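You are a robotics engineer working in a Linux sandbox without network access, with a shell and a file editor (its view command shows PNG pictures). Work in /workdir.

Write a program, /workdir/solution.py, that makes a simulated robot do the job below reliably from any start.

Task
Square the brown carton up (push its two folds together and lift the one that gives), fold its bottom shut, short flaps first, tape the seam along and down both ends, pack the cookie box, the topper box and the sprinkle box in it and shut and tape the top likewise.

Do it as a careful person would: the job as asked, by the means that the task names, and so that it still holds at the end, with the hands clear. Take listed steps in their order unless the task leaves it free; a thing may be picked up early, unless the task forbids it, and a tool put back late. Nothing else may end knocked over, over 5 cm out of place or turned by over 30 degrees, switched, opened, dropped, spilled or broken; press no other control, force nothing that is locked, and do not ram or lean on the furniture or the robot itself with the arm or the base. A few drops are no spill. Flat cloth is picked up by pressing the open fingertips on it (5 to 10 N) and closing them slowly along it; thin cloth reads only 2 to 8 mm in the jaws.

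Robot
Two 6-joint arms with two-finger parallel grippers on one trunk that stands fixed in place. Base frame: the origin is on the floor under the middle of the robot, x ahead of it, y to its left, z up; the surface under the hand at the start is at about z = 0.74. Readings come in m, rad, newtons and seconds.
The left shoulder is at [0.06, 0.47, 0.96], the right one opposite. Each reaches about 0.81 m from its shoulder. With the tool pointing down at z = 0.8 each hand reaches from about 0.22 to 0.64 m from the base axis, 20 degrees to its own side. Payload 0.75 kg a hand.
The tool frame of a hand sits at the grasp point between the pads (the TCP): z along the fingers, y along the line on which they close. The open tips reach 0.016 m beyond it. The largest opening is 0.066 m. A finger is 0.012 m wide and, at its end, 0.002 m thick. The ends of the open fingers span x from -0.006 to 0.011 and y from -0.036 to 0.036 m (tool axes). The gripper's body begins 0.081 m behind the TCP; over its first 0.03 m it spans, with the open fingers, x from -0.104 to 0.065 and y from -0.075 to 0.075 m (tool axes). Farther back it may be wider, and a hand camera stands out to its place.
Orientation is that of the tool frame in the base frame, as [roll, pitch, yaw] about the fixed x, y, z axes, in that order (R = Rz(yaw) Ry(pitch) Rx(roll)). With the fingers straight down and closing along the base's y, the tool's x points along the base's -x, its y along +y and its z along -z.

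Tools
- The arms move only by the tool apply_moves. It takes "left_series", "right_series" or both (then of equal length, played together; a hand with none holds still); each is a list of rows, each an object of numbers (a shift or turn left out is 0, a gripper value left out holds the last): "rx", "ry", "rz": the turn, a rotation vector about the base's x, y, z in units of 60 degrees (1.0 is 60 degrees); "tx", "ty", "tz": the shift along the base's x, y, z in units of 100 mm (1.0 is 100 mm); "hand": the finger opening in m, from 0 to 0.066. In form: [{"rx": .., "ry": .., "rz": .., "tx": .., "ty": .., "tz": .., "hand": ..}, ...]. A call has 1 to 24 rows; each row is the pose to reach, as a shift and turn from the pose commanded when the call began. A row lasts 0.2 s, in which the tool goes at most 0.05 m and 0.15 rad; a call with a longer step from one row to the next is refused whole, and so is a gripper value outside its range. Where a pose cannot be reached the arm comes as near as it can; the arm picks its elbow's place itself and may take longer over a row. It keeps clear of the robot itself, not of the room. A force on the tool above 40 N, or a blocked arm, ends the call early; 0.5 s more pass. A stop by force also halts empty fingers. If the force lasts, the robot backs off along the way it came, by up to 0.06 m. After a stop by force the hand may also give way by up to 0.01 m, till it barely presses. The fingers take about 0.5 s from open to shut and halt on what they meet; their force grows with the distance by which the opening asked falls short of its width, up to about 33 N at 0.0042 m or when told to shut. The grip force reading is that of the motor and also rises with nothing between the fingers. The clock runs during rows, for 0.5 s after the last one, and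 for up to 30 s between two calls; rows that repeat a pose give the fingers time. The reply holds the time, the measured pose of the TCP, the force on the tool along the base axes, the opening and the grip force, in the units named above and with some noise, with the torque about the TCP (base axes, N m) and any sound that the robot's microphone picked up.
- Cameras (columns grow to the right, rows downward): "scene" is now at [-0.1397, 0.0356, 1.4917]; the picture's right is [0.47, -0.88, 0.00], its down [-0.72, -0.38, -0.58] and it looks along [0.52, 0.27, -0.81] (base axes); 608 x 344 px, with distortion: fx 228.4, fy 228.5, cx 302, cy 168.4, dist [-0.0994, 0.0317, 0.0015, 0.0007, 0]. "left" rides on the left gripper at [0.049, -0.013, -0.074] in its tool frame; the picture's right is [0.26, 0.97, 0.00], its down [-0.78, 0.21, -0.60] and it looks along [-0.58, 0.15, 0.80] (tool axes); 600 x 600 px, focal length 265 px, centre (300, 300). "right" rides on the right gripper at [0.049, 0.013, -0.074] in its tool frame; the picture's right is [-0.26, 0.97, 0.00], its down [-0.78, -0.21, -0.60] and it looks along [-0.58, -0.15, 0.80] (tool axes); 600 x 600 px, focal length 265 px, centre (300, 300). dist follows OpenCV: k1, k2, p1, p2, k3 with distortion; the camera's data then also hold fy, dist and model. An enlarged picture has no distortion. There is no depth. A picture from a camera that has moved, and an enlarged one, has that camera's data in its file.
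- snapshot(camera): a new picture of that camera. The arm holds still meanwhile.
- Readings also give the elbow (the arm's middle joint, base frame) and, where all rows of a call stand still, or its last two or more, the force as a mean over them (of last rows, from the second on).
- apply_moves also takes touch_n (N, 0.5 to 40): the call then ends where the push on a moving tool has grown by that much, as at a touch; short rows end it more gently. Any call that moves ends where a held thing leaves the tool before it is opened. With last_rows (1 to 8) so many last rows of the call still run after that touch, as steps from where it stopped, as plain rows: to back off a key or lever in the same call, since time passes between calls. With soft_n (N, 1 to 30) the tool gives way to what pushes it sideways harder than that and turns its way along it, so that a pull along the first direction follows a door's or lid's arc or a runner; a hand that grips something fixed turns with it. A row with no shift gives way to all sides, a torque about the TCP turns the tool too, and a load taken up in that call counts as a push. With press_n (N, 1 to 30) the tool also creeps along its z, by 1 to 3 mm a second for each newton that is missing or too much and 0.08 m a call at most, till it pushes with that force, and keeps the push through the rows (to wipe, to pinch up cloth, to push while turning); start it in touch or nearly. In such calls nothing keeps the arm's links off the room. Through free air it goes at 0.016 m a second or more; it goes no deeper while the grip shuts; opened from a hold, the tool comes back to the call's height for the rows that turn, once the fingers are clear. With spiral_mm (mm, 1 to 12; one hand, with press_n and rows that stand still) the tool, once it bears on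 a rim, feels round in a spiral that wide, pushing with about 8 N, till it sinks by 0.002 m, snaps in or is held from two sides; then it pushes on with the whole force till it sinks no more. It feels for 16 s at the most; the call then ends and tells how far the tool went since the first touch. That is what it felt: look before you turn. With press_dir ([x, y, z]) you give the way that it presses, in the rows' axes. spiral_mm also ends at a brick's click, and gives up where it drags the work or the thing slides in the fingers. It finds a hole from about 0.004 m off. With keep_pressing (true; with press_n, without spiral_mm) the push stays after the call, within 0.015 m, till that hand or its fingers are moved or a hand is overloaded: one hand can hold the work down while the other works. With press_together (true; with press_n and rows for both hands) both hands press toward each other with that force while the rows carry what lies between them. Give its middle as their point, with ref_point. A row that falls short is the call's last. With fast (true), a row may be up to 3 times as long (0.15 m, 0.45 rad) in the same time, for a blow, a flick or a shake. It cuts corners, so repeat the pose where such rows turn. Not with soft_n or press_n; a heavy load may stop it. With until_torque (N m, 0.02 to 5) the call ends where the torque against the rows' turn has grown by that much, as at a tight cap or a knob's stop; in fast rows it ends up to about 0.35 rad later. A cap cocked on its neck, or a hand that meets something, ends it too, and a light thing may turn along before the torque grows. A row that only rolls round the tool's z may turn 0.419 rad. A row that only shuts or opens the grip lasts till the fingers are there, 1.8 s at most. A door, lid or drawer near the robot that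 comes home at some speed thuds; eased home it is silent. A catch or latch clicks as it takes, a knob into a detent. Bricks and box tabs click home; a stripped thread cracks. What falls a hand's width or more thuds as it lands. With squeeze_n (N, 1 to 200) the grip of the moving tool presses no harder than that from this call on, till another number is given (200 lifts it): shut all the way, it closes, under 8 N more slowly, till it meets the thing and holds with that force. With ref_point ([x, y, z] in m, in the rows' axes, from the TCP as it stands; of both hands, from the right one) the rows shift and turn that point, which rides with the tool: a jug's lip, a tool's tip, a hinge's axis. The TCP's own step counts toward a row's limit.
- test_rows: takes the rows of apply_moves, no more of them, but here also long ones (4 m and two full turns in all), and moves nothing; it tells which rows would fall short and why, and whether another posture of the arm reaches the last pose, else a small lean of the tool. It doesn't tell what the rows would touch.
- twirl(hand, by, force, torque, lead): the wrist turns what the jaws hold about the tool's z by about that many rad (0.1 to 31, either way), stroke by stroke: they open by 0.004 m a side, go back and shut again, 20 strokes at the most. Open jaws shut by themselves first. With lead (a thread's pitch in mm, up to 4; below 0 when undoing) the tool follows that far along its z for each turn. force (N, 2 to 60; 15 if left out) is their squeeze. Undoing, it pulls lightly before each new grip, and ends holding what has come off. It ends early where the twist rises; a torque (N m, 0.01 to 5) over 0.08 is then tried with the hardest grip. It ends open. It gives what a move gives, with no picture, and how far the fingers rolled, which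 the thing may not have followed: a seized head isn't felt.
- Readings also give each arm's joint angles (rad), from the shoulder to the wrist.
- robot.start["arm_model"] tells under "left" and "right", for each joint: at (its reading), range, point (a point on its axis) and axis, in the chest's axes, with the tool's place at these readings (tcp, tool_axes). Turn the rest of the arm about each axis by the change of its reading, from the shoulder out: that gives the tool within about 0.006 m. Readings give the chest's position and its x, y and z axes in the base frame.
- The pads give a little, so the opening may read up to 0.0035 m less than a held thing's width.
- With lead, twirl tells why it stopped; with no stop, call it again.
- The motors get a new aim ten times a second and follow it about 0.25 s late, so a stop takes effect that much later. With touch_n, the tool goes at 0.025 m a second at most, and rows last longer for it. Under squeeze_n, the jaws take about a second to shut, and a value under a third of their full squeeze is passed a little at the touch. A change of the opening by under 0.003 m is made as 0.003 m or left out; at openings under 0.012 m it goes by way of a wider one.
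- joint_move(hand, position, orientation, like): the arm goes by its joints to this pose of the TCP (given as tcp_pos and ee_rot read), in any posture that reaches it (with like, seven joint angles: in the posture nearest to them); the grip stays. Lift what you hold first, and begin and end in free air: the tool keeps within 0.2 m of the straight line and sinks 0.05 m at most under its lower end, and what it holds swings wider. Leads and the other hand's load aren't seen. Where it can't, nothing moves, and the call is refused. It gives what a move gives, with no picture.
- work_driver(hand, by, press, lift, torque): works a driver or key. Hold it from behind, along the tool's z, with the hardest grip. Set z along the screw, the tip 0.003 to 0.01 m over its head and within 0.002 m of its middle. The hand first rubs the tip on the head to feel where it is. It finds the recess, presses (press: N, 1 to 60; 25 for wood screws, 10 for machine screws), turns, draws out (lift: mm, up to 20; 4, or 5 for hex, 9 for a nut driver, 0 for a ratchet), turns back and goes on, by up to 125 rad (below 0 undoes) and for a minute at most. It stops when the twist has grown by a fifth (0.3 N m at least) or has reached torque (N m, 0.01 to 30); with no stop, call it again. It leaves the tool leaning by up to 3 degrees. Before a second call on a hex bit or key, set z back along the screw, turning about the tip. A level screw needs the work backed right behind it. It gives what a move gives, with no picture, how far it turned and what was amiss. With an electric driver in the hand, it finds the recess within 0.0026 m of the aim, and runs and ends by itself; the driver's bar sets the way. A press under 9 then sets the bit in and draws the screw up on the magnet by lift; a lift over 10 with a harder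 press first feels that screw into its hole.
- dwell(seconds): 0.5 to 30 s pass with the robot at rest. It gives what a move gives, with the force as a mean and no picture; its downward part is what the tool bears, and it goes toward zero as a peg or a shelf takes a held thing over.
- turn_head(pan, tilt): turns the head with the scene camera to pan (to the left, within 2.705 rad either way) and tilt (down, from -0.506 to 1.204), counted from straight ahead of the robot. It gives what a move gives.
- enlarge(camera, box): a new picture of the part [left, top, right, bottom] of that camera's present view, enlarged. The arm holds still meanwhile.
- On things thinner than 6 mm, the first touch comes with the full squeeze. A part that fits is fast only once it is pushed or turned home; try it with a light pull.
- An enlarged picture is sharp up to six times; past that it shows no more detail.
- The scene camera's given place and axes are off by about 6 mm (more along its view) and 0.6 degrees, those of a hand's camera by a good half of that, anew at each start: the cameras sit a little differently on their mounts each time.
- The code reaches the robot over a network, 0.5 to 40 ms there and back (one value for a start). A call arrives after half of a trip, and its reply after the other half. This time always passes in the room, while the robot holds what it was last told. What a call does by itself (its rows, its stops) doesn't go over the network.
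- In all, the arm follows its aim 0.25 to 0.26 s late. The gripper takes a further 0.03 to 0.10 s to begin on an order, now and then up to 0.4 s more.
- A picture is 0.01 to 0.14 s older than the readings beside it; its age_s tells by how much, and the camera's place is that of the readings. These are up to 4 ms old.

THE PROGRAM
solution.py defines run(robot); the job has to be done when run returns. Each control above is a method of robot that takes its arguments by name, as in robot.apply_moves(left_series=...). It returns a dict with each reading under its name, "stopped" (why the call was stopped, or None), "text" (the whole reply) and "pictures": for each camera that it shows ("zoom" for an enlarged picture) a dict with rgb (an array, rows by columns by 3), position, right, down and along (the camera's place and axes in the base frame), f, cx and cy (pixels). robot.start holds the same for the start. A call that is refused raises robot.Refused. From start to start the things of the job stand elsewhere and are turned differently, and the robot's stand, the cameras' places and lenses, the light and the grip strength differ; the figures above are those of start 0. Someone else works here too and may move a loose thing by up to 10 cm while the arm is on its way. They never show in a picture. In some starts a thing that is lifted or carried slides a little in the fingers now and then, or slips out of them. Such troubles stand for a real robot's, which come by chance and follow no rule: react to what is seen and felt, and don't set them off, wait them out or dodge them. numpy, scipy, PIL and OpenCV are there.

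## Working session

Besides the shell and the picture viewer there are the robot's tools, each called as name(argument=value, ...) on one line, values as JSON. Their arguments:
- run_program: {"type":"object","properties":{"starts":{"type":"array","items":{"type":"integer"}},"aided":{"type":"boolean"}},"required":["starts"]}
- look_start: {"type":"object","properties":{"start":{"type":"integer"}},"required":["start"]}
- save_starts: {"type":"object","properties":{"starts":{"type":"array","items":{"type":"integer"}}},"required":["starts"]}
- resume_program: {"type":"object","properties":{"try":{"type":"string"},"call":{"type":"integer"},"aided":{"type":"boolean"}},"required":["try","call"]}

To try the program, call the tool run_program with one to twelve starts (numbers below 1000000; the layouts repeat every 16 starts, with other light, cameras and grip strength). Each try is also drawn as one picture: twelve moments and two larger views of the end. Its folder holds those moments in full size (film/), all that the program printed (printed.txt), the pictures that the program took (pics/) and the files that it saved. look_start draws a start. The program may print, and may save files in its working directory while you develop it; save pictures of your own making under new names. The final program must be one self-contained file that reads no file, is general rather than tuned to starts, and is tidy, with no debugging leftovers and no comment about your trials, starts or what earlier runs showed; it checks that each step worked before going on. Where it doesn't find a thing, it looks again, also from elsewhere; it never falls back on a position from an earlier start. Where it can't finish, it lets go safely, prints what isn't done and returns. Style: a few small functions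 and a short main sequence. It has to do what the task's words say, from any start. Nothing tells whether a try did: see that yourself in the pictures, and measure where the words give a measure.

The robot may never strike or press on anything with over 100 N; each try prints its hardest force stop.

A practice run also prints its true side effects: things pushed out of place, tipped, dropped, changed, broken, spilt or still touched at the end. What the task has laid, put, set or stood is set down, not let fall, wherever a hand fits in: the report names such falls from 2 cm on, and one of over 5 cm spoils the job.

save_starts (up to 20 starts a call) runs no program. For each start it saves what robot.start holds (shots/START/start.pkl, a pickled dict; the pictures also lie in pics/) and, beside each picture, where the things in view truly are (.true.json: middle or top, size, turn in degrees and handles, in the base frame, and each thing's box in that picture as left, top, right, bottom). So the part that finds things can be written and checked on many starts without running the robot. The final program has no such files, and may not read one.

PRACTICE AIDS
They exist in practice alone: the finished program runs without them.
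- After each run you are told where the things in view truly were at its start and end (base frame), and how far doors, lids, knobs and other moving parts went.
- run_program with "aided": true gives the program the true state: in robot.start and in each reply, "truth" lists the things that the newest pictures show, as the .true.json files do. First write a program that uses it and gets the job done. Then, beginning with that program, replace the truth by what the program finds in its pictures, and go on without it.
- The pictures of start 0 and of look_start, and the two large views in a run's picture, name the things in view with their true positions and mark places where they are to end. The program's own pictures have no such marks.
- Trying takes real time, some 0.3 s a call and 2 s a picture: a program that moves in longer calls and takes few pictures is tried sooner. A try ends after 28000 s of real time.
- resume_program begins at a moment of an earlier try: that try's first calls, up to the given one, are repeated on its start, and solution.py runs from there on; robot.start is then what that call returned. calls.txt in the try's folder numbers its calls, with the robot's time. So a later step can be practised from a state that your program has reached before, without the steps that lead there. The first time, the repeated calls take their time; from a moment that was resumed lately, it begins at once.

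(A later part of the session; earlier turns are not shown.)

```bash
cd /workdir; cat src/c_see.py
```

```text
# ---------------------------------------------------------------- pictures

# Tints as the logarithms of red and of blue over green, against the white of the table.
WHITE, CARD, TAPE, RED, BLUE, GREEN, DARK = range(7)
TINTS = np.array([(0, 0), (0.2, -0.3), (0.42, -0.75), (0.85, -0.1), (-0.3, 0.45), (-0.42, -0.55)], np.float32)
BOX_COLOURS = dict(zip(BOXES, (RED, BLUE, GREEN)))
BROWN = (CARD, TAPE)


class Camera:
    """The camera of a picture, whose mount is off by a turn and a shift."""

    def __init__(self, picture, mount):
        axes = np.array([picture[key] for key in ('right', 'down', 'along')])
        self.axes, self.position = turn(mount[:3]) @ axes, picture['position'] + mount[3:] @ axes
        self.focus, self.middle = vec(picture['f'], picture.get('fy', picture['f'])), vec(picture['cx'], picture['cy']) - 0.5
        self.picture, self.size = picture, vec(*picture['rgb'].shape[1::-1])

    def pixels(self, points):
        local = (np.reshape(points, (-1, 3)) - self.position) @ self.axes.T
        flat = local[:, :2] / np.maximum(local[:, 2:], 0.01)
        if 'dist' in self.picture:
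            flat = cv2.projectPoints(np.insert(flat, 2, 1, 1), 0 * Z, 0 * Z, np.eye(3), vec(*self.picture['dist']))[0][:, 0]
        return flat * self.focus + self.middle

    def shows(self, point):
        return np.all(np.abs(self.pixels(point) / self.size - 0.5) < 0.5)

    def per_metre(self, point):
        return self.focus[0] / ((point - self.position) @ self.axes[2])


class View(Camera):
    """A picture with its pixels sorted by colour."""

    def __init__(self, picture, mount):
        super().__init__(picture, mount)
        rgb = cv2.GaussianBlur(picture['rgb'].astype(np.float32), (0, 0), 0.6)
        logs, unclipped = np.log(rgb + 3), rgb.max(-1) < 250
        logs -= np.median(logs[unclipped & (rgb[..., 2] >= np.percentile(rgb[unclipped, 2], 85))], 0)
        self.light, self.tint = logs[..., 1], logs[..., ::2] - logs[..., 1:2]
        self.colour = np.argmin(np.square(self.tint[:, :, None] - TINTS).sum(-1), -1)
        self.colour[(self.colour == WHITE) & (self.light < -0.85)] = DARK
        self.colour[rgb[..., 1] > 240] = WHITE
        slope = np.linalg.norm(np.gradient(cv2.GaussianBlur(np.log(rgb + 15), (0, 0), 0.8), axis=(0, 1)), axis=(0, 3))
        self.edges = (np.tanh(slope / 0.08) - 0.3) * (cv2.erode(np.uint8(self.colour == DARK), np.ones((3, 3))) == 0)

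    def sample(self, image, points):
        """The image's values at a grid of points."""
        where = self.pixels(points).reshape(*points.shape[:2], 2).astype(np.float32)
        return cv2.remap(image.astype(np.float32), where, None, cv2.INTER_LINEAR)

    def paint(self, parts):
        """Draw convex parts (corners, colours) over one another, each with its number."""
        canvas = np.zeros(self.colour.shape, np.uint8)
        for number, (corners, _) in enumerate(parts, 1):
            hull = cv2.convexHull((np.clip(self.pixels(corners), -2000, 2000) * 16).round().astype(np.int32))
            cv2.fillConvexPoly(canvas, hull, number, shift=4)
        return canvas

    def hide(self, parts):
        self.colour[cv2.dilate(self.paint(parts), np.ones((9, 9))) > 0] = DARK

    def fit(self, model, guesses, steps, hiding=(DARK,), edges=0, held_back=0):
        """The values for which the model's parts best cover their colours, and how well they do, from 0 to 1.

        `edges` weighs how well their outlines lie on edges, `held_back` how near the values stay to the first guess.
        """
        votes = np.array([np.select([np.isin(self.colour, colours), np.isin(self.colour, hiding)], [1, 0], -1) * bool(colours)
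                          for _, colours in [(None, ()), *model(*guesses[0])]], np.int8)

        def cover(canvas, window=np.s_[:, :]):
            return np.take_along_axis(votes[:, window[0], window[1]], canvas[window][None], 0)[0]

        def score(values):
            canvas = self.paint(model(*values))
            left, top, width, height = cv2.boundingRect(canvas)
            window = np.s_[max(0, top - 1):top + height + 1, max(0, left - 1):left + width + 1]
            total = cover(canvas, window).sum() - np.sum(np.square(np.subtract(values, guesses[0]) / steps) * held_back)
            if edges:
                total += edges * self.edges[window][cv2.morphologyEx(canvas[window], cv2.MORPH_GRADIENT, np.ones((3, 3))) > 0].sum()
            return total

        rough = max((climb(score, guess, steps, (2, 1, 0.5)) for guess in guesses), key=score)
        best = climb(score, rough, steps, (1, 0.5, 0.25, 0.12, 0.06))
        canvas = self.paint(model(*best))
        inside = cover(canvas)[votes.any((1, 2))[canvas]]
        rim = votes[1][(cv2.dilate(canvas, np.ones((11, 11))) > 0) & (cv2.dilate(canvas, np.ones((5, 5))) == 0)]
        return best, (inside > 0).sum() / max(1, (inside != 0).sum(), 0.4 * len(inside)) - (rim > 0).sum() / max(1, len(rim))


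def climb(score, start, steps, scales):
    """Pattern search along each value, and along mixtures of them."""
    values, top = np.array(start, float), score(start)
    mixtures = np.random.default_rng(0).normal(0, 0.7, (len(scales), 2 * len(steps), len(steps)))
    for scale, mixture in zip(scales, mixtures):
        for _ in range(12):
            before = top
            for move in np.vstack([np.eye(len(steps)), mixture]) * steps * scale:
                for other in (values + move, values - move):
                    if (value := score(other)) > top:
                        values, top = other, value
                        break
            if top == before:
                break
    return values


def grid(xs, ys, z):
    return np.stack(np.broadcast_arrays(xs[:, None], ys, z), -1)


def block(low, high):
    return np.array([(x, y, z) for x in (low[0], high[0]) for y in (low[1], high[1]) for z in (low[2], high[2])], float)


def drum(middle, size, low, high):
    return np.array([vec(*middle[:2], z) + size * vec(cos(a), sin(a), 0) for a in range(0, 360, 20) for z in (low, high)])


def placed(parts, centre, R):
    return [(centre + corners @ R.T, colours) for corners, colours in parts]


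def standing(parts, height):
    """The model of a thing that stands with its origin at a height, by x, y and its turn."""
    return lambda x, y, yaw: placed(parts, vec(x, y, height), rot(Z, yaw))


# ---------------------------------------------------------------- what the things look like

def box_parts(name):
    half = BOXES[name] / 2
    label = half * (0.88, 0.82, 1)
    return [(block(-half, half), (BOX_COLOURS[name],)), (block(label * (-1, -1, 1), label), ())]


FLAT_PARTS = [(block((*-FLAT_HALF, 0), (*FLAT_HALF, FLAT_TOP - 0.002)), BROWN)]
HANDLE_PART = block((-0.153, -0.028, -0.02), (-0.028, -0.006, 0.02)), (RED,)
PLATE = np.array([(-0.044, -0.036, 0.028), (-0.044, 0.022, 0.028), (0.066, 0.028, 0.028), (0.148, -0.04, 0.028), (0.144, -0.051, 0.028)])
STRAND = np.array([(*end, z) for end in ((0.08, 0.035), (0.131, -0.0565)) for z in (-0.025, 0.025)])
HELD_GUN_PARTS = [HANDLE_PART, (STRAND, (TAPE,)), (drum(ROLLER, ROLLER_RADIUS, -0.025, 0.025), (TAPE,)),
                  (drum(ROLLER, ROLLER_RADIUS, 0.025, 0.025), (DARK, CARD)), (drum(ROLL, ROLL_RADIUS, -0.025, 0.025), (TAPE,)),
                  (drum(ROLL, ROLL_RADIUS, 0.025, 0.025), (CARD, WHITE)), (drum(ROLL, 0.038, 0.025, 0.025), (RED,))]


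def gun_parts(lie):
    """The gun as seen from above. Upside down, a plate hides most of the roll; when it stands, the red hub need not show."""
    stands = lie >= ON_ITS_EDGE
    parts = [(drum(ROLL, ROLL_RADIUS, -0.025, 0.025), (TAPE,)), HANDLE_PART, (drum(ROLL, ROLL_RADIUS, 0.025, 0.025), (TAPE,)),
             (drum(ROLL, 0.038, 0.025, 0.025) * (not stands), (RED,)), (PLATE * (lie == UPSIDE_DOWN), ()),
             (drum(ROLL, 0.038, 0.025, 0.025) * stands, (RED, TAPE)), (STRAND * (lie == ON_ITS_BACK), (TAPE,))]
    turned = np.eye(3), np.diag([1, -1, 1]), rot(Y, -6.7) @ rot(X, 90), rot(Y, -21) @ rot(X, -90)
    return placed(parts, (0, 0, 0.017, 0.021)[lie] * Z, turned[lie])


def carton_parts(low, high, skew, flaps=()):
    """The walls from one height to another, out of square by an angle, and flaps (outward, angle) on them."""
    shear = np.array([[1, sin(skew), 0], [0, cos(skew), 0], [0, 0, 1]])
    parts = [block((-END, -HALF_WIDTH - 0.002, low), (END, HALF_WIDTH + 0.002, high))]
    for out, angle in flaps:
        half = HALF_WIDTH - 0.004 if out[0] else HALF_LENGTH - 0.002
        parts.append(np.array([on_flap(Spot(0 * Z, 0), out, angle, rho, off, along) for rho in (0, FLAP)
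                               for off in (-0.002, 0.002) for along in (-half, half)]))
    return [(corners @ shear.T, BROWN) for corners in parts]


# For each thing: its parts by the way it lies, the height of its origin, the colours that give it away, its size, what may hide it.
LOOKS = {'gun': (list(map(gun_parts, range(4))), TABLE + GUN_HEIGHT, (TAPE,), 0.1, (DARK, CARD)),
         'flat': ([FLAT_PARTS], TABLE, (CARD,), 0.17, (DARK,)),
         **{name: ([box_parts(name)], TABLE + size[2] / 2, (BOX_COLOURS[name],), 0.07, (DARK, *BROWN)) for name, size in BOXES.items()}}
TIPS = LONG_HINGE + FLAP
# For each state: the height of the carton's middle, how it is tipped over, and its parts by skew and by flap angles.
SHAPES = {
    'tube': (None, rot(X, 90), lambda skew, *_: carton_parts(-TIPS, TIPS, skew)),
    'open': (ON_FLAPS, np.eye(3), lambda skew, *_: carton_parts(-TIPS, TIPS, skew)),
    'tucked': (ON_FLAPS, np.eye(3), lambda skew, a, b: carton_parts(-TIPS, LONG_HINGE, skew, ((Y, a), (-Y, b)))),
    'bottom shut': (ON_FLAPS, np.eye(3), lambda skew, *_: carton_parts(-TIPS, LID, skew)),
    'on end': (ON_END, rot(Y, -90), lambda *_: carton_parts(-LID, TIPS, 0)),
    'upright': (ON_BOTTOM, np.eye(3), lambda _, a, b: carton_parts(-LID, LONG_HINGE, 0, ((Y, a), (-Y, b), (X, 0), (-X, 0)))),
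    'half shut': (ON_BOTTOM, np.eye(3), lambda _, a, b: carton_parts(-LID, LONG_HINGE, 0, ((Y, a), (-Y, b)))),
    'top shut': (ON_BOTTOM, np.eye(3), lambda *_: carton_parts(-LID, LID, 0)),
}


def carton_model(state):
    height, tipped, parts = SHAPES[state]

    def model(x, y, yaw, skew, a, b):
        z = height or TABLE + 0.002 + HALF_WIDTH * cos(skew)
        return placed(parts(skew, a, b), vec(x, y, z), rot(Z, yaw) @ tipped)

    return model


# ---------------------------------------------------------------- looking

TABLE_MIDDLE, HEAD = vec(0.46, 0.06, TABLE), dict(pan=0.1, tilt=0.95)


def turn_head(b, **aim):
    b.call('turn_head', **aim)
    b.scene = b.call('snapshot', camera='scene')['pictures']['scene']


def scene_view(b, centre, half):
    """An enlarged picture round a point, which shows `half` above and below it."""
    camera = Camera(b.scene, b.mount['scene'])
    middle, reach = camera.pixels(centre)[0], half * camera.per_metre(centre) * camera.size / camera.size[1]
    box = [*np.maximum(0, middle - reach), *np.minimum(camera.size, middle + reach)]
    return View(b.call('enlarge', camera='scene', box=list(map(int, box)))['pictures']['zoom'], b.mount['scene'])


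def hand_view(b, hand):
    picture, read, true = b.call('snapshot', camera=hand)['pictures'][hand], b.arm[hand].as_read(), b.arm[hand].pose()
    R = true.R @ read.R.T
    return View({**picture, 'position': true.p + R @ (picture['position'] - read.p),
                 **{key: R @ picture[key] for key in ('right', 'down', 'along')}}, b.mount[hand])


def views(b, centre, half):
    """One look after another: close round a point, at the whole table, from the hands, with the head turned."""
    yield scene_view(b, centre, half)
    yield scene_view(b, TABLE_MIDDLE, 0.33)
    for hand in sorted(b.free_hands(), key=lambda hand: radius(hand, centre)):
        b.go(hand, Way(vec(0.42, 0.3 * SIDE[hand], 1.07), rot(Z, -40 * SIDE[hand]) @ DOWN))
        view = hand_view(b, hand)
        b.park(hand)
        yield view
    for pan in (0.6, -0.4):
        turn_head(b, **{**HEAD, 'pan': pan})
        view = scene_view(b, TABLE_MIDDLE, 0.4)
        turn_head(b, **HEAD)
        yield view


def likely_places(b, view, colours, size, height):
    """The three places on the work table where the colours fill a square of this size best."""
    points = grid(np.arange(0.2, 0.78, 0.004), np.arange(b.right_end, 0.6, 0.004), height)
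    share = cv2.GaussianBlur(view.sample(np.isin(view.colour, colours), points), (0, 0), size / 0.012)
    for _ in range(3):
        place = points.reshape(-1, 3)[np.argmax(share)]
        share[np.linalg.norm(points - place, axis=-1) < size] = 0
        yield place


def match(b, view, name):
    """Where a box, the gun or the flat carton is in this view, or None."""
    lies, height, colours, size, hiding = LOOKS[name]
    if name in BOXES and (gun := b.at.get('gun')):
        view.hide(placed(gun_parts(gun.lie), gun.c, gun.R))
    if name == 'gun' and (carton := b.at.get('carton')):
        view.hide(placed(carton_parts(-LID, LID, 0), carton.c, carton.R))

    def model(x, y, yaw, lie):
        return standing(lies[round(lie)], height)(x, y, yaw)

    known = b.at.get(name)
    kinds = range(len(lies) if known else 1)
    nearby = [(*known.c[:2], known.yaw + yaw, lie) for yaw in (0, -30, 30) for lie in kinds] if known else []
    anywhere = ((*place[:2], yaw, lie) for place in likely_places(b, view, colours, size, height)
                for yaw in range(0, 360 if name == 'gun' else 180, 30) for lie in kinds)
    for guesses, good in zip((nearby, chain(nearby, anywhere)), (0.89, 0.72) if len(kinds) > 1 else (0.78, 0.62)):
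        if guesses := list(guesses):
            (x, y, yaw, lie), quality = view.fit(model, guesses, (size / 10, size / 10, 7, 1e-9), hiding)
            seen(b, name, (x, y, yaw, round(lie)), quality)
            spot = Spot(vec(x, y, height), wrap(yaw), round(lie))
            if guesses != nearby and len(kinds) > 1 and 0.4 < quality < 0.9:
                spot, quality = propped(view, spot, quality)
            if quality > good and view.shows(spot.at(0.03, 0)) and view.shows(spot.at(-0.7 * size, 0)):
                return bottom_first(view, spot) if name == 'flat' else spot


def propped(view, gun, quality):
    """The gun's place and how well it fits: tilted, as if it rested on something, where that fits clearly better."""
    lies, height, *_, hiding = LOOKS['gun']

    def resting(x, y, yaw, lie, *tilt):
        spot = Spot(vec(x, y, height), wrap(yaw), round(lie), tilt)
        corners = np.vstack([corners for corners, _ in lies[spot.lie]])
        spot.c[2] += corners[:, 2].min() - (corners @ spot.R[2]).min()
        return spot

    def model(*values):
        spot = resting(*values)
        return placed(lies[spot.lie], spot.c, spot.R)

    guesses = [(*gun.c[:2], gun.yaw + yaw, lie, 0, 0) for lie in range(len(lies)) for yaw in (0, -30, 30)]
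    values, better = view.fit(model, guesses, (0.01, 0.01, 7, 1e-9, 6, 8), hiding, held_back=(0, 0, 0, 0, 20, 20))
    seen(0, 'tilt', values, better - quality)
    return (resting(*values), better) if better > quality + 0.04 and 8 < resting(*values).tilt < 45 else (gun, quality)


def bottom_first(view, flat):
    """Turn the flat carton's frame so that its short wall, which the slots between the flaps mark off, is on the left."""
    def darkness(y):
        along = np.concatenate([np.linspace(0.06, 0.115, 12) * side for side in (-1, 1)])
        return view.sample(view.light, flat.c + grid(along, y + np.linspace(-0.01, 0.01, 21), FLAT_TOP) @ flat.R.T).min(1).mean()

    return flat if darkness(0.035) < darkness(-0.035) else Spot(flat.c, wrap(flat.yaw + 180))


def find(b, name, first=None):
    """Look for a box, the gun or the flat carton till it is seen, and keep its place."""
    for view in chain([first] if first else [], views(b, b.at[name].c if name in b.at else TABLE_MIDDLE, LOOKS[name][3] + 0.06)):
        if spot := match(b, view, name):
            b.at[name] = spot
            return spot
    raise Trouble(f'the {name} is nowhere to be seen')


def look_at_table(b, *names):
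    view = scene_view(b, TABLE_MIDDLE, 0.3)
    for name in names:
        find(b, name, view)
    return view


def close_look(b, hand, name):
    """The place of a thing that a hand is about to take, if possible as its own camera sees it; None if it was moved."""
    known = b.at[name]
    for look in (lambda: hand_view(b, hand), lambda: scene_view(b, known.c, 0.16))[name == 'gun':]:
        spot = match(b, look(), name)
        if spot and spot.near(known, 0.018, 10):
            return spot


Sight = namedtuple('Sight', 'state spot skew flaps quality')


def fit_carton(b, view, state, places, turns):
    known = b.at['carton']
    guesses = [(*place[:2], known.yaw + yaw, 0, -b.splay, -b.splay) for place in places for yaw in turns]
    (x, y, yaw, skew, *flaps), quality = view.fit(carton_model(state), guesses, (0.01, 0.01, 4, 4, 8, 8),
                                                 (DARK, RED, BLUE, GREEN), held_back=(0, 0, 0, 5, 5, 5))
    return Sight(state, Spot(vec(x, y, SHAPES[state][0] or ON_SIDE), known.yaw + wrap(yaw - known.yaw, 180)), skew, flaps, quality)


def find_carton(b, *states):
    """Where the opened carton is, and in which of the states; its turn is taken to be near the one last known."""
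    known = b.at['carton'].c
    for view in views(b, known, 0.2):
        for places, turns in (([known], [0]), ([known, *likely_places(b, view, (CARD,), 0.15, known[2])][:3], (0, -45, 45, 90))):
            sight = max((fit_carton(b, view, state, places, turns) for state in states), key=lambda other: other.quality)
            if sight.quality > 0.93:
                break
        seen(b, 'carton', sight, sight.quality)
        if sight.quality > 0.75:
            b.at['carton'] = sight.spot
            return sight
    raise Trouble('the carton is not seen as it should be: ' + ' or '.join(states))


def seen_inside(b, hand, name):
    """Whether the camera of a hand over the open carton sees the box in it."""
    view, carton = hand_view(b, hand), b.at['carton']
    inside = carton.c + grid(np.linspace(-0.1, 0.1, 100), np.linspace(-0.07, 0.07, 70), 0) @ carton.R.T
    share = view.sample(view.colour == BOX_COLOURS[name], inside).mean()
    seen(b, 'inside', share, 0)
    return share > 0.015


def find_roller(b, point, G):
    """The true place and turn of the held gun's roller, which is at the height of the point and near it, turned about as G.

    The carton's place is brought up to date from the same picture.
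    """
    def turned(lean, twist):
        return G @ rot(Z, lean) @ rot(Y, twist)

    def model(x, y, *angles):
        return placed(HELD_GUN_PARTS, vec(x, y, point[2]) - turned(*angles) @ ROLLER, turned(*angles))

    carton, guesses = b.at['carton'], [(*point[:2] + shift, 0, 0) for shift in product((0, -0.015, 0.015), repeat=2)]
    view = scene_view(b, point + G @ (ROLL - ROLLER) * 0.8, 0.16)
    gun, quality = view.fit(model, guesses, (0.005, 0.005, 2, 3), edges=3, held_back=(0, 0, 60, 8))
    seen(b, 'roller', gun, quality)
    if quality < 0.45 or abs(gun[3]) > 25:
        raise Trouble('the gun does not sit in the hand as it should')
    view.hide(model(*gun))
    (x, y, yaw), _ = view.fit(standing(carton_parts(TABLE - carton.c[2], LID, 0), carton.c[2]), [(*carton.c[:2], carton.yaw)],
                              (0.01, 0.01, 3), held_back=(100, 100, 300))
    b.at['carton'] = Spot(vec(x, y, carton.c[2]), yaw)
    return vec(*gun[:2], point[2]), turned(*gun[2:])


def carton_in(view, carton):
    """The shut carton's place as it shows in this view."""
    parts = carton_parts(TABLE - carton.c[2], LID, 0) + carton_parts(LID, LID, 0)
    (*centre, yaw), _ = view.fit(lambda x, y, z, yaw: placed(parts, vec(x, y, z), rot(Z, yaw)), [(*carton.c, carton.yaw)],
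                                 (0.005, 0.005, 0.005, 2), edges=3, held_back=(15, 15, 30, 30))
    return Spot(centre, yaw)


def shows_tape(view, carton, lane):
    """Whether at all these points of the seam or a wall the middle is redder and glossier than the card on either side."""
    def shade(*bands):
        ys = np.concatenate([np.linspace(*band, 8) for band in bands])
        points = carton.c + (lane[:, None] + ys[:, None] * Y) @ carton.R.T
        return np.median(view.sample(view.tint[..., 0] + 0.3 * view.light, points), 1)

    seen(0, 'tape', shade((-0.016, 0.016)) - shade((-0.06, -0.038), (0.038, 0.06)), 0)
    return np.min(shade((-0.016, 0.016)) - shade((-0.06, -0.038), (0.038, 0.06))) > 0.04


# ---------------------------------------------------------------- bringing the arms and the camera to agree

SIGHTINGS = ((0.3, 0.07, 1.04, 20, 90), (0.3, 0.07, 1.04, 70, 90), (0.46, 0.07, 0.88, 70, 90), (0.3, 0.07, 0.87, 25, 50),
             (0.46, 0.27, 0.87, 25, 50), (0.33, 0.24, 0.98, 65, 90))      # fingertip x, y, z; the hand's lean and its heading
SEEN_TIP, TIP_SHIFT = vec(0.006, 0, 0.013), vec(0, 0.0034)      # the tip in the tool's frame; as the hand's own camera sees it
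ERROR_SIZES = np.concatenate([[0.007] * 3, [0.004, 0.004, 0.007], *[np.radians([0.7, 0.4, 0.4, 1.6, 1.5, 0.1])] * 2])


def tip_pixel(view, pose):
    """The dark pixel that lies farthest along the shut fingers, or None."""
    point = pose.p + pose.R @ SEEN_TIP
    (expected, behind), scale = view.pixels([point, point - 0.035 * pose.R[:, 2]]), view.per_metre(point)
    dark = (view.light < -1) & (view.colour == DARK) | (view.light + np.maximum(0, view.tint.max(-1)) < -1.7)
    count, patches = cv2.connectedComponents(cv2.morphologyEx(np.uint8(dark), cv2.MORPH_OPEN, np.ones((3, 3))))
    pixels, numbers = np.argwhere(patches)[:, ::-1], patches[patches > 0]
    fingers = np.bincount(numbers[np.linalg.norm(pixels - behind, axis=1) < 0.025 * scale], minlength=count).argmax()
    pixels = pixels[(numbers == fingers) & (np.linalg.norm(pixels - expected, axis=1) < 0.045 * scale)]
    along = unit(expected - behind)
    if len(pixels):
        return pixels[pixels @ along > (pixels @ along).max() - 0.002 * scale].mean(0) + 0.002 * scale * along


def calibrate(b):
    """Show the fingertips to the scene camera, and work out how its mount and the arms' joints are off."""
    sightings = []
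    for x, y, z, lean, towards in SIGHTINGS:
        b.both(lambda hand: [tip(vec(x, SIDE[hand] * y, z), rot(Z, SIDE[hand] * (towards - 90)) @ rot(X, -SIDE[hand] * lean) @ DOWN, 0)],
               speed=0.24, hold=1)
        view = scene_view(b, vec(x, 0, z), max(0.13, 0.6 * y + 0.04))
        for k, arm in enumerate(b.arm.values()):
            if (pixel := tip_pixel(view, arm.pose())) is not None:
                sightings.append((k, Arm(arm.hand, arm.reading), view.picture, pixel))

    def misses(errors):
        for k, arm, picture, pixel in sightings:
            arm.offset, camera = errors[6 + 6 * k:12 + 6 * k], Camera(picture, errors[:6])
            pose = arm.pose()
            yield (camera.pixels(pose.p + pose.R @ SEEN_TIP)[0] - pixel) / camera.per_metre(pose.p)

    def solve():
        return ERROR_SIZES * least_squares(lambda u: np.concatenate([0.5 * u, *[miss / 0.002 for miss in misses(u * ERROR_SIZES)]]),
                                           0 * ERROR_SIZES, loss='soft_l1').x

    sightings = [sighting for sighting, miss in zip(sightings, misses(solve())) if np.linalg.norm(miss) < 0.005]
    errors = solve()
    seen(b, 'calibration', errors, list(misses(errors)))
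    if sum(np.linalg.norm(miss) < 0.004 for miss in misses(errors)) < 9:
        raise Trouble('the fingertips are not seen where the arms are')
    b.mount['scene'], b.arm['left'].offset, b.arm['right'].offset = errors.reshape(3, 6)


def calibrate_hands(b):
    """Each hand's camera is off by as much as it sees its fingertips shifted, each wrist as it sees the flat carton turned."""
    flat = b.at['flat']
    b.both(lambda hand: [Way(vec(0.31, 0.02 + 0.12 * SIDE[hand], 1.0), DOWN, 0)], hold=1)
    for hand, arm in b.arm.items():
        view, pose = hand_view(b, hand), arm.pose()
        (_, _, yaw), quality = view.fit(standing(FLAT_PARTS, TABLE), [(*flat.c[:2], flat.yaw)], (0.01, 0.01, 3))
        seen(b, 'roll', yaw - flat.yaw, quality)
        if (pixel := tip_pixel(view, pose)) is not None:
            shift = (view.pixels(pose.p + pose.R @ SEEN_TIP)[0] - pixel) / view.per_metre(pose.p)
            seen(b, 'tip', shift, 0)
            b.mount[hand][3:5] = (shift - TIP_SHIFT) * (np.linalg.norm(shift - TIP_SHIFT) < 0.012)
        if quality > 0.7 and abs(yaw - flat.yaw) < 10:
            arm.offset[5] -= SIDE[hand] * np.radians(yaw - flat.yaw)


def survey(b):
    """Get the arms and the cameras to agree, and find the things and the table's near edge."""
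    turn_head(b, **HEAD)
    b.park()
    calibrate(b)
    b.park()
    b.right_end = -0.5
    view = look_at_table(b, 'gun')
    b.gun_home, b.right_end = b.at['gun'], b.at['gun'].c[1] - 0.11
    for name in ('flat', *BOXES):
        find(b, name, view)
    xs = np.arange(0.34, 0.15, -0.004)
    dark = view.sample(view.colour == DARK, grid(xs, np.arange(-0.25, 0.4, 0.005), TABLE)).mean(1)
    b.edge = xs[np.argmax(np.append(dark[:-1] > 0.35, True))]
    calibrate_hands(b)
    b.park()
```

```bash
cd /workdir; cat src/d_steps.py
```

```text
# ---------------------------------------------------------------- making room

PACKING_ROOM, PICKING_REACH = vec(0.175, 0.19), 0.57      # kept free round the carton; from a shoulder to a box


def clearance(points, zones):
    """Least distance of table points from the rectangles (spot, half sizes); below 0 inside one."""
    return np.min([(np.abs((points - spot.c[:2]) @ spot.R[:2, :2]) - half).max(-1) for spot, half in zones], 0)


def gun_zones(gun):
    return [(Spot(gun.at(*middle), gun.yaw), vec(*half)) for middle, half in GUN_OUTLINE]


def things(b, but):
    """Rectangles for what stands on the table."""
    halves = {'flat': FLAT_HALF, 'carton': PACKING_ROOM - 0.015 if b.splay else vec(END, HALF_WIDTH),
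              **{name: size[:2] / 2 + 0.008 for name, size in BOXES.items()}}
    zones = [(b.at[name], half) for name, half in halves.items() if name in b.at and name != but]
    return zones + (gun_zones(b.at['gun']) if but != 'gun' else [])


def obstacles(b, but):
    """Rectangles for the things and for what lies beyond the free part of the table."""
    return things(b, but) + [(Spot(vec(b.edge - 0.99, 0, 0), 0), 1), (Spot(vec(0, 1.58, 0), 0), 1),
                             (Spot(vec(1.64, 0.115, 0), 0), vec(1, 0.23)), (Spot(b.gun_home.c - 1.2 * Y, 0), 1)]


def nearer_hand(point):
    return min(SIDE, key=lambda hand: radius(hand, point))


def free_place(b, name, keep_out, reach):
    """The nearest place for a box that is out of the zones and within reach, by a clear straight way."""
    box, solid = b.at[name], obstacles(b, name)
    outline = np.array([box.at(x, y)[:2] - box.c[:2] for x in np.linspace(-0.5, 0.5, 5) * BOXES[name][0]
                        for y in vec(-0.5, 0.5) * BOXES[name][1]])
    if clearance(box.c[:2] + outline, keep_out).min() > 0 and radius(nearer_hand(box.c), box.c) < reach + 0.01:
        return box
    shifts = np.mgrid[-24:25, -24:25].reshape(2, -1).T * 0.01
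    goals, ways = box.c[:2] + shifts, box.c[:2] + shifts * np.linspace(0.1, 1, 8)[:, None, None]
    squeeze = np.maximum(0, 0.012 - clearance(goals[:, None] + outline, keep_out + solid).min(-1))
    bump = np.maximum(0, -clearance(ways[:, :, None] + outline, solid).min((0, 2)))
    stretch = np.maximum(0, np.linalg.norm(goals - SHOULDER[nearer_hand(box.c)][:2], axis=1) - reach)
    by_gun = np.maximum(0, 0.045 - clearance(goals[:, None] + outline, gun_zones(b.gun_home)).min(-1))
    cost = np.linalg.norm(shifts, axis=1) + 12 * (squeeze + bump + stretch) + 3 * by_gun
    return Spot(vec(*goals[np.argmin(cost)], box.c[2]), box.yaw)


def reaching(hand, point, least=0):
    """Tool axes that lean towards the shoulder as far as it takes to reach the point."""
    lean = np.degrees(np.arcsin(np.clip((radius(hand, point) - 0.545) / 0.216, sin(least), sin(48 if point[2] < TABLE + 0.045 else 65))))
    return outward(hand, point) @ rot(Y, -lean)


def drag(b, tracks, press):
    """Press a fingertip of each hand named on the first point of its track and draw it through the others."""
    def finger(hand, point, up, push):
        R = reaching(hand, point, 20 * (len(tracks) - 1))
        return tip(point + (up + 0.009 * np.hypot(*R[:2, 2])) * Z, R, 0, push)

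    def ways(part, up=0.0, force=0.0):
        return {hand: [finger(hand, point, up, force * (0.4 * unit(track[-1] - track[0]) * (len(track[part]) > 1) - Z))
                       for point in track[part]] for hand, track in tracks.items()}

    first, last = slice(0, 1), slice(-1, None)
    b.move({hand: ways(first, 0.1)[hand] + ways(first, 0.02)[hand] for hand in tracks})
    b.move(ways(first, 0, press), speed=0.06, touching=True)
    note(b, 'pressed')
    b.move(ways(slice(None), 0, press), speed=0.08, touching=True)
    note(b, 'drawn')
    b.move({hand: ways(last)[hand] + ways(last, 0.1)[hand] for hand in tracks})
    b.park(*tracks)


def make_room(b, names, keep_out, reach):
    """Slide boxes out of the zones, and to within reach. The finger goes deeper on one that did not follow it."""
    depth = dict.fromkeys(names, 0.001)
    for _ in range(8):
        goals = {name: free_place(b, name, keep_out, reach) for name in names}
        names_left = [name for name in names if not goals[name].near(b.at[name], 0.015, 360)]
        if not names_left:
            return
        name = names_left[0]
        start, way = b.at[name], goals[name].c - b.at[name].c
        top = start.c + Z * (BOXES[name][2] / 2 - depth[name]) - 0.003 * unit(way)
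        drag(b, {nearer_hand(top): np.linspace(top, top + way, 4)}, 5)
        b.at[name] = goals[name]
        look_at_table(b, *names)
        if b.at[name].near(start, np.linalg.norm(way) / 2, 360):
            depth[name] = min(0.009, depth[name] + 0.004)


def work_place(b):
    """Where the bottom is taped: both hands reach it there, and it is clear of the gun."""
    return Spot(vec(max(0.37, b.edge + 0.095), max(0.01, b.gun_home.c[1] + 0.235), ON_FLAPS), -27)


def packing_place(b):
    return Spot(vec(max(0.355, b.edge + 0.085), max(0.02, b.gun_home.c[1] + 0.235), ON_BOTTOM), -18)


def squaring_place(b):
    """Where the flat carton is opened: its folds face the hands, with room for the right one beside the gun."""
    return Spot(vec(0.41, max(-0.125, b.gun_home.c[1] + 0.125) + FLAT_HALF[1], TABLE), 0)


def flat_contacts(start, goal):
    """A point on the flat carton for each hand: well apart, and as near to the shoulders as can be."""
    points = [(x, y, FLAT_TOP) for x in (-0.085, -0.025, 0.025, 0.085) for y in np.linspace(-0.14, 0.14, 7)]

    def cost(pair):
        ends = [[spot.at(*point) for point in pair] for spot in (start, goal)]
        crowding = sum(max(0, 0.17 - left[1] + right[1]) for left, right in ends)
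        return 5 * crowding + sum(max(0.45, *[radius(hand, end[k]) for end in ends]) ** 4
                                  for k, hand in enumerate(SIDE)) - 0.1 * np.hypot(*np.subtract(*pair)[:2])

    return dict(zip(SIDE, min(((left, right) for left in points for right in points), key=cost)))


def lay_out(b):
    """Slide the flat carton to where it is opened, and the boxes out of its way."""
    goal = squaring_place(b)
    keep_out = [(b.at['flat'].toward(goal, share), FLAT_HALF - 0.01) for share in (0.25, 0.5, 0.75)]
    keep_out += [(goal, FLAT_HALF), (Spot(goal.at(-0.02, 0.04), 0), vec(0.055, 0.31)), (work_place(b), PACKING_ROOM),
                 (packing_place(b), PACKING_ROOM)]
    make_room(b, BOXES, keep_out, PICKING_REACH)
    for _ in range(9):
        flat = b.at['flat']
        if flat.near(goal, 0.014, 3.5):
            return
        stage = flat.toward(goal, min(1, 35 / (abs(wrap(goal.yaw - flat.yaw)) + 1e-6)))
        drag(b, {hand: [flat.toward(stage, share).at(*point) for share in np.linspace(0, 1, 4)]
                 for hand, point in flat_contacts(flat, stage).items()}, 8)
        b.at['flat'] = stage
        look_at_table(b, 'flat', *BOXES)
    raise Trouble('the flat carton does not come to lie before the hands')


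# ---------------------------------------------------------------- squaring the carton up

# The left and the right fingertip above the table as they push the folds; a carton that stays flat is met otherwise next time.
TIP_HEIGHTS = np.array([(2.1, 7.4), (1.3, 8.2), (2.9, 7.4), (1.0, 6.6), (2.1, 8.8)]) / 1000


def square_up(b):
    """Push the two folds together, lift the right one, and bend it on beyond square so that it stays."""
    flat, out, up = b.at['flat'], {hand: 0.02 for hand in SIDE}, {hand: 0.012 for hand in SIDE}

    def fold(hand, angle=0, inward=0.0, down=0.0, above=0.0):
        """The hand's way with the carton opened by an angle. From 65 degrees on the right one cups its corner."""
        if hand == 'left':
            lean, gap, shift = np.interp(angle, (35, 65), (45, 52)), 0, vec(0, 0, np.interp(angle, (35, 65), (0, 0.012)))
        else:
            lean, gap = np.interp(angle, (30, 65, 115, 135), (10, 45, 45, 52)), np.interp(angle, (65, 85), (0, 0.036))
            shift = vec(0, 0.15 * (1 - cos(angle)), max(0, 0.15 * sin(angle) - 0.004))
            shift += gap * vec(0, sin(lean) * np.tan(np.radians(90.1 - angle)) + cos(lean) / 2, -sin(lean) / 2)
        point = vec(-0.02, SIDE[hand] * (FLAT_HALF[1] + out[hand]), up[hand] + above) + shift
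        return tip(flat.at(*point), leaning(flat, SIDE[hand] * Y, lean), gap, flat.R @ vec(0, -SIDE[hand] * inward, -down))

    def settle(values, axis, share=1.0):
        for hand in SIDE:
            values[hand] -= share * b.arm[hand].lag() @ (flat.R @ axis(hand))

    def play(steps, speed):
        b.both(lambda hand: [fold(hand, *step) for step in steps], speed=speed, touching=True)

    b.both(lambda hand: [fold(hand, above=0.09), fold(hand, above=0.008)])
    while sinking := [hand for hand in SIDE if b.arm[hand].lag()[2] > -0.005 and up[hand] > -0.015]:
        up.update({hand: up[hand] - 0.005 for hand in sinking})
        play([(0,)], 0.06)
    b.both(lambda hand: [moved(b.arm[hand].want, -(b.arm[hand].lag()[2] + 0.001) * Z)], touching=True)
    for hand, height in zip(SIDE, TIP_HEIGHTS[b.tries % len(TIP_HEIGHTS)]):
        up[hand], out[hand] = b.arm[hand].fingertip()[2] - TABLE + height, 0.012
    play([(0, 0, 0, 0.003), (0,)], 0.06)
    settle(up, lambda hand: Z, -0.7)
    out.update(left=0.0, right=0.0)
    play([(0,), (0, 8), (0, 18)], 0.06)
    settle(out, lambda hand: SIDE[hand] * Y)
    note(b, 'edge', 'up %.1f %.1f out %.1f %.1f' % (up['left'] * 1000, up['right'] * 1000, out['left'] * 1000, out['right'] * 1000))
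    play([(0, 18), (7, 18), (14, 12), (25, 8), (35, 8)], 0.045)
    spread = (b.arm['right'].lag() - b.arm['left'].lag()) @ flat.R[:, 1]
    note(b, 'opened 35', 'spread %.1f' % (spread * 1000))
    if not -0.014 < spread < 0.013:
        play([(20, 10), (7, 10), (0, 6)] if spread > 0 else [], 0.06)
        b.both(lambda hand: [moved(b.arm[hand].want, vec(0, 0.02 * SIDE[hand], up)) for up in (0.005, 0.16)])
        raise Trouble('the carton did not open')
    play([(45, 5), (55, 4), (65, 4)], 0.07)
    note(b, 'opened 65')
    play([(72, 3), (79, 3), (86, 3, 2), (95, 3, 3)], 0.06)
    b.go('right', fold('right', 95, 2, 9), touching=True)
    note(b, 'opened 95')
    up['right'] -= b.arm['right'].lag()[2]
    b.go('left', moved(b.arm['left'].want, vec(0, 0.05, 0.02)), moved(b.arm['left'].want, vec(0, 0.11, 0.17)))
    note(b, 'alone')
    b.go('right', *[fold('right', angle, 1.5, down) for angle, down in ((95, 9), (105, 7), (115, 5), (125, 4), (135, 4))],
         speed=0.08, hold=20, touching=True)
    note(b, 'overbent')
    b.go('right', *[fold('right', angle) for angle in range(125, 74, -10)], speed=0.1, touching=True)
    b.go('right', moved(b.arm['right'].want, vec(0, -0.06, 0.05)))
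    b.park()


def open_carton(b):
    if 'flat' in b.at:
        look_at_table(b, 'flat', *BOXES)
        lay_out(b)
        square_up(b)
        flat = b.at.pop('flat')
        b.at['carton'] = Spot(flat.at(0, FLAT_HALF[1] - HALF_LENGTH, HALF_WIDTH), flat.yaw - 90)
    if abs(find_carton(b, 'tube').skew) > 15:
        raise Trouble('the carton does not stay square')


def tip_up(b, lying, pinches, swing, goal):
    """Pinch upright flaps of the carton, which lies with them towards the robot, and turn it till they point up.

    The swing's stops are (share of the way to the goal, height of the carton's middle, angle).
    """
    def holding(spot, pitch=0, gap=None):
        R = spot.R @ rot(Y, pitch)
        return {hand: Way(spot.c + R @ point, R @ rot(Y, -57) @ DOWN, gap) for hand, point in pinches.items()}

    def play(*stops, **how):
        b.move({hand: [stop[hand] for stop in stops] for hand in pinches}, **how)

    def swing_on():
        stops = [holding(Spot(vec(*lying.toward(goal, share).c[:2], up), lying.toward(goal, share).yaw), pitch)
                 for share, up, pitch in swing]
        nearest = np.argmax([np.trace(stop['right'].R.T @ b.arm['right'].want.R) for stop in stops])
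        play(*stops[nearest:], speed=0.15, touching=True)
        note(b, 'swung')
        b.put_down = None
        play(holding(goal, 90), speed=0.05, touching=True)
        play(holding(goal, 90, 0.04), hold=1, touching=True)
        b.move({hand: [within_reach(hand, Way(way.p + vec(-0.01, 0, 0.06), rot(Y, -20) @ way.R))]
                for hand, way in holding(goal, 90).items()})

    b.move({hand: [Way(way.p + vec(-0.03, 0, 0.15), rot(Y, 20) @ way.R, OPEN), moved(way, lying.R @ vec(-0.06, 0, 0.05)),
                   moved(way, lying.R @ vec(-0.045, 0, 0.02))] for hand, way in holding(lying, gap=OPEN).items()})
    play(holding(lying), speed=0.08)
    play(holding(lying, gap=0), hold=2, touching=True)
    note(b, 'pinched')
    if not all(0.001 < b.arm[hand].gap() < 0.008 for hand in pinches):
        raise Trouble('the flaps are not between the fingers')
    b.put_down = swing_on, *pinches
    swing_on()
    b.park(*pinches)


def tucking_place(b):
    return Spot(vec(max(0.34, b.edge + 0.07), 0, ON_FLAPS), -90)


def stand_on_flaps(b, carton):
    """Take the lying carton by its short bottom flaps and stand it on its top flaps."""
    swing = ((0.15, ON_SIDE + 0.06, 8), (0.7, ON_FLAPS + 0.05, 45), (1, ON_FLAPS + 0.03, 80), (1, ON_FLAPS + 0.012, 90))
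    lying = Spot(carton.c, carton.yaw + 90)
    deeper = np.clip(0.305 - min(lying.at(-0.105, y)[0] for y in (-HALF_LENGTH, HALF_LENGTH)), 0, 0.02)     # clear of the robot's base
    tip_up(b, lying, {hand: vec(deeper - 0.105, side * HALF_LENGTH, 0.022 + deeper / 2) for hand, side in SIDE.items()},
           swing, Spot(tucking_place(b).c, 0))
    b.at['carton'] = tucking_place(b)


def turn_carton(b, step, before, after):
    """Bring the carton from one way of standing to another, unless it is seen to be there already."""
    sight = find_carton(b, before, after)
    if sight.state == before:
        step(b, sight.spot)
        if find_carton(b, before, after).state != after:
            raise Trouble('the carton did not turn over')


# ---------------------------------------------------------------- flaps

def on_flap(carton, out, angle, rho, off=0.004, along=0.0):
    """A point rho from the hinge of the upper flap on the wall that faces `out`, and `off` from its outer face.

    The flap's angle is 0 when it stands up and 90 when it is shut; `along` runs beside the hinge, as y for a
    short flap and as x for a long one.
    """
    short = abs(out[0]) > 0.5
    hinge = out * HALF_LENGTH + SHORT_HINGE * Z + along * Y if short else out * HALF_WIDTH + LONG_HINGE * Z + along * X
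    return carton.at(*hinge + rho * (cos(angle) * Z - sin(angle) * out) + off * (cos(angle) * out + sin(angle) * Z))


def leaning(carton, out, degrees):
    """Tool axes that close along the carton's y, with the wrist leaning towards `out`."""
    return carton.R @ rot(np.cross(Z, out), degrees) @ DOWN


def crease_push(carton, out, angle, rho, splayed=False):
    """The force that it takes to fold a flap on, in or out, at this angle; a fresh crease resists most at 25 degrees."""
    moment = np.sign(angle) * np.interp(abs(angle), (0, 10, 20, 35, 75), (0, 0.27, 0.43, 0.43, 0.28))
    if splayed:
        moment = np.interp(angle, (-40, 10), (0, 0.28))
    return carton.R @ (-cos(angle) * out - sin(angle) * Z) * moment / rho * (0.68 if abs(out[0]) > 0.5 else 1)


def tuck_bottom_flaps(b):
    """Bend both short flaps far into the carton, which stands crosswise, so that they spring back to level."""
    carton = bring(b, tucking_place(b), 0.03, 12, 'open').spot

    def finger(hand, angle, rho, lean, off=0.004, effort=0.0):
        out = -SIDE[hand] * X
        return tip(on_flap(carton, out, angle, rho, off), leaning(carton, out, lean) @ rot(Z, -90), 0,
                   effort * crease_push(carton, out, angle, rho))

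    b.both(lambda hand: [finger(hand, 0, 0.11, 22, 0.04), finger(hand, 0, 0.055, 22, 0.025)])
    bend = [(angle, 0.055, 22) for angle in (0, 10, 20, 35, 50, 70)] + [(90, 0.048, 15), (110, 0.042, 10), (135, 0.037, 5)]
    b.both(lambda hand: [finger(hand, *step, effort=1) for step in bend] + [finger(hand, 160, 0.034, 2, effort=1.6)],
           speed=0.07, touching=True)
    b.call('dwell', seconds=8)
    note(b, 'tucked')
    b.expect_near(0.02, 'a short flap does not go down')
    b.both(lambda hand: [finger(hand, 130, 0.035, 5), finger(hand, 90, 0.045, 10, 0.02), finger(hand, 90, 0.03, 15, 0.11)],
           touching=True)
    b.park()


def pinching(carton, out, angle=0, along=0.0, push=0 * Z):
    """The way of a hand whose fingers lie on both faces of a flap."""
    R = leaning(carton, out, -angle) @ rot(Z, -90 * out[0])
    return Way(on_flap(carton, out, angle, 0.058, 0, along), R, None, wrench(push, 0 * Z))


def pinch(b, hand, way):
    b.go(hand, within_reach(hand, moved(way, 0.02 * Z - 0.05 * way.R[:, 2], 0.045)), moved(way, -0.035 * way.R[:, 2]), way)
    b.grip(hand, 0)
    if not 0.001 < b.arm[hand].gap() < 0.008:
        raise Trouble('the flap is not between the fingers')


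def unpinch(b, hand):
    b.grip(hand, 0.04)
    b.go(hand, moved(b.arm[hand].want, -0.055 * b.arm[hand].want.R[:, 2]))


def bring(b, goal, distance, degrees, *states):
    """Draw the standing carton by an upright flap till it is near the goal, and tell how it stands."""
    hand, out = ('left', -X) if 'upright' in states else ('right', -Y)
    for _ in range(4):
        sight = find_carton(b, *states)
        if sight.spot.near(goal, distance, degrees) or sight.state == 'half shut':
            return sight
        ways = [pinching(sight.spot.toward(goal, share), out) for share in np.linspace(0, 1, 5)]
        pinch(b, hand, ways[0])
        b.go(hand, *[moved(way, 0.001 * Z) for way in ways[1:]], speed=0.12, touching=True)
        b.at['carton'] = goal
        unpinch(b, hand)
        b.park(hand)
    raise Trouble('the carton does not follow the hand')


HOLD_AT, LONG_RHO, HOLD_PUSH = -0.072, 0.048, 13      # the left hand on the long flaps: x, from the hinge, force


def on_long_flap(carton, hand, along, angle=90, rho=LONG_RHO, off=0.004, push=0 * Z):
    """The way of a hand with its fingertip on its long flap. Low down, the right one is twisted to keep its wrist bent."""
    out, twist = SIDE[hand] * Y, np.interp(angle, (0, 50), (20, 0)) * (hand == 'right' and carton.c[2] < ON_FLAPS)
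    return tip(on_flap(carton, out, angle, rho, off, along), rot(Z, twist) @ leaning(carton, out, max(35, 35 - angle / 3)), 0, push)


def fold_long_flap(b, carton, hand, along, start=0):
    """Fold the hand's long flap shut from the angle at which it stands; the other hand braces the carton."""
    def folding(angle):
        rho = np.interp(angle, (35, 80), (LONG_RHO if start else 0.061, LONG_RHO))
        effort = np.interp(angle, (35, 65), (1.2 + 0.25 * b.tries, 1))
        return on_long_flap(carton, hand, along, angle, rho, push=effort * crease_push(carton, SIDE[hand] * Y, angle, rho, start < 0))

    b.go(hand, *[on_long_flap(carton, hand, along, angle, 0.125, 0.03) for angle in (start / 2, start)],
         on_long_flap(carton, hand, along, start, LONG_RHO if start else 0.061, 0.025))
    b.braced(hand, *map(folding, (*range(start, 0, 15), 0, 10, 20, 35, 50, 65, 80)),
             on_long_flap(carton, hand, along, push=-11 * Z), speed=0.07)
    note(b, hand + ' shut')
    b.expect_near(0.018, 'a long flap does not go down', hand)


def hold_shut(b, carton):
    """The left hand presses both long flaps down, its fingers astride the seam. After trouble it presses on anew."""
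    pressing = tip(carton.at(HOLD_AT, 0, LID + 0.0015), carton.R @ rot(Y, -20) @ DOWN, 0.06, -HOLD_PUSH * Z)
    if not b.holding:
        b.go('left', *[within_reach('left', moved(pressing, carton.R @ vec(0, y, z), OPEN)) for y, z in ((0.15, 0.1), (0, 0.065))])
    anew = [pressing._replace(p=pressing.p + 0.004 * Z)] if b.tries else []
    b.go('left', *anew, pressing, speed=0.06, touching=True)
    b.holding = True


def release(b, carton):
    if b.holding:
        b.holding = False
        b.go('left', moved(b.arm['left'].want, 0.02 * Z), moved(b.arm['left'].want, carton.R @ vec(-0.05, 0.17, 0.07), 0.04))


def take_over(b, carton):
    """The left hand spreads its fingers from its flap over both, which frees the right hand."""
    along = (b.arm['right'].want.p - carton.c) @ carton.R[:, 0]
    b.go('right', *[on_long_flap(carton, 'right', x, 84, push=-3 * Z) for x in (along, 0.03)],
         on_long_flap(carton, 'right', 0.03, push=-8 * Z), speed=0.08, touching=True)
    note(b, 'slid')
    point = on_flap(carton, Y, 90, LONG_RHO, 0.003, HOLD_AT)
    ways = []
    for share in (0.25, 0.5, 0.75, 1):
        R, gap = carton.R @ rot(Y, -20 * share) @ rot(X, -35 * (1 - share)) @ DOWN, 0.06 * share
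        ways.append(tip(point - R[:, 1] * gap / 2, R, gap, -5 * Z))
    b.go('left', *ways, speed=0.05, touching=True)
    b.holding, b.splay, b.rips, b.bare = True, 0, 0, list(TAPING)
    hold_shut(b, carton)
    b.go('right', moved(b.arm['right'].want, carton.R @ vec(0, -0.04, 0.08)))
    b.park('right')
    note(b, 'held')


def shut_bottom(b):
    """Fold both long flaps over the short ones and hold them down."""
    carton = bring(b, work_place(b), 0.018 + 0.015 * b.tries, 5 + 4 * b.tries, 'tucked').spot
    pinch(b, 'right', pinching(carton, -Y, 0, -0.04))
    fold_long_flap(b, carton, 'left', HOLD_AT)
    unpinch(b, 'right')
    fold_long_flap(b, carton, 'right', HOLD_AT + 0.02)
    take_over(b, carton)
```

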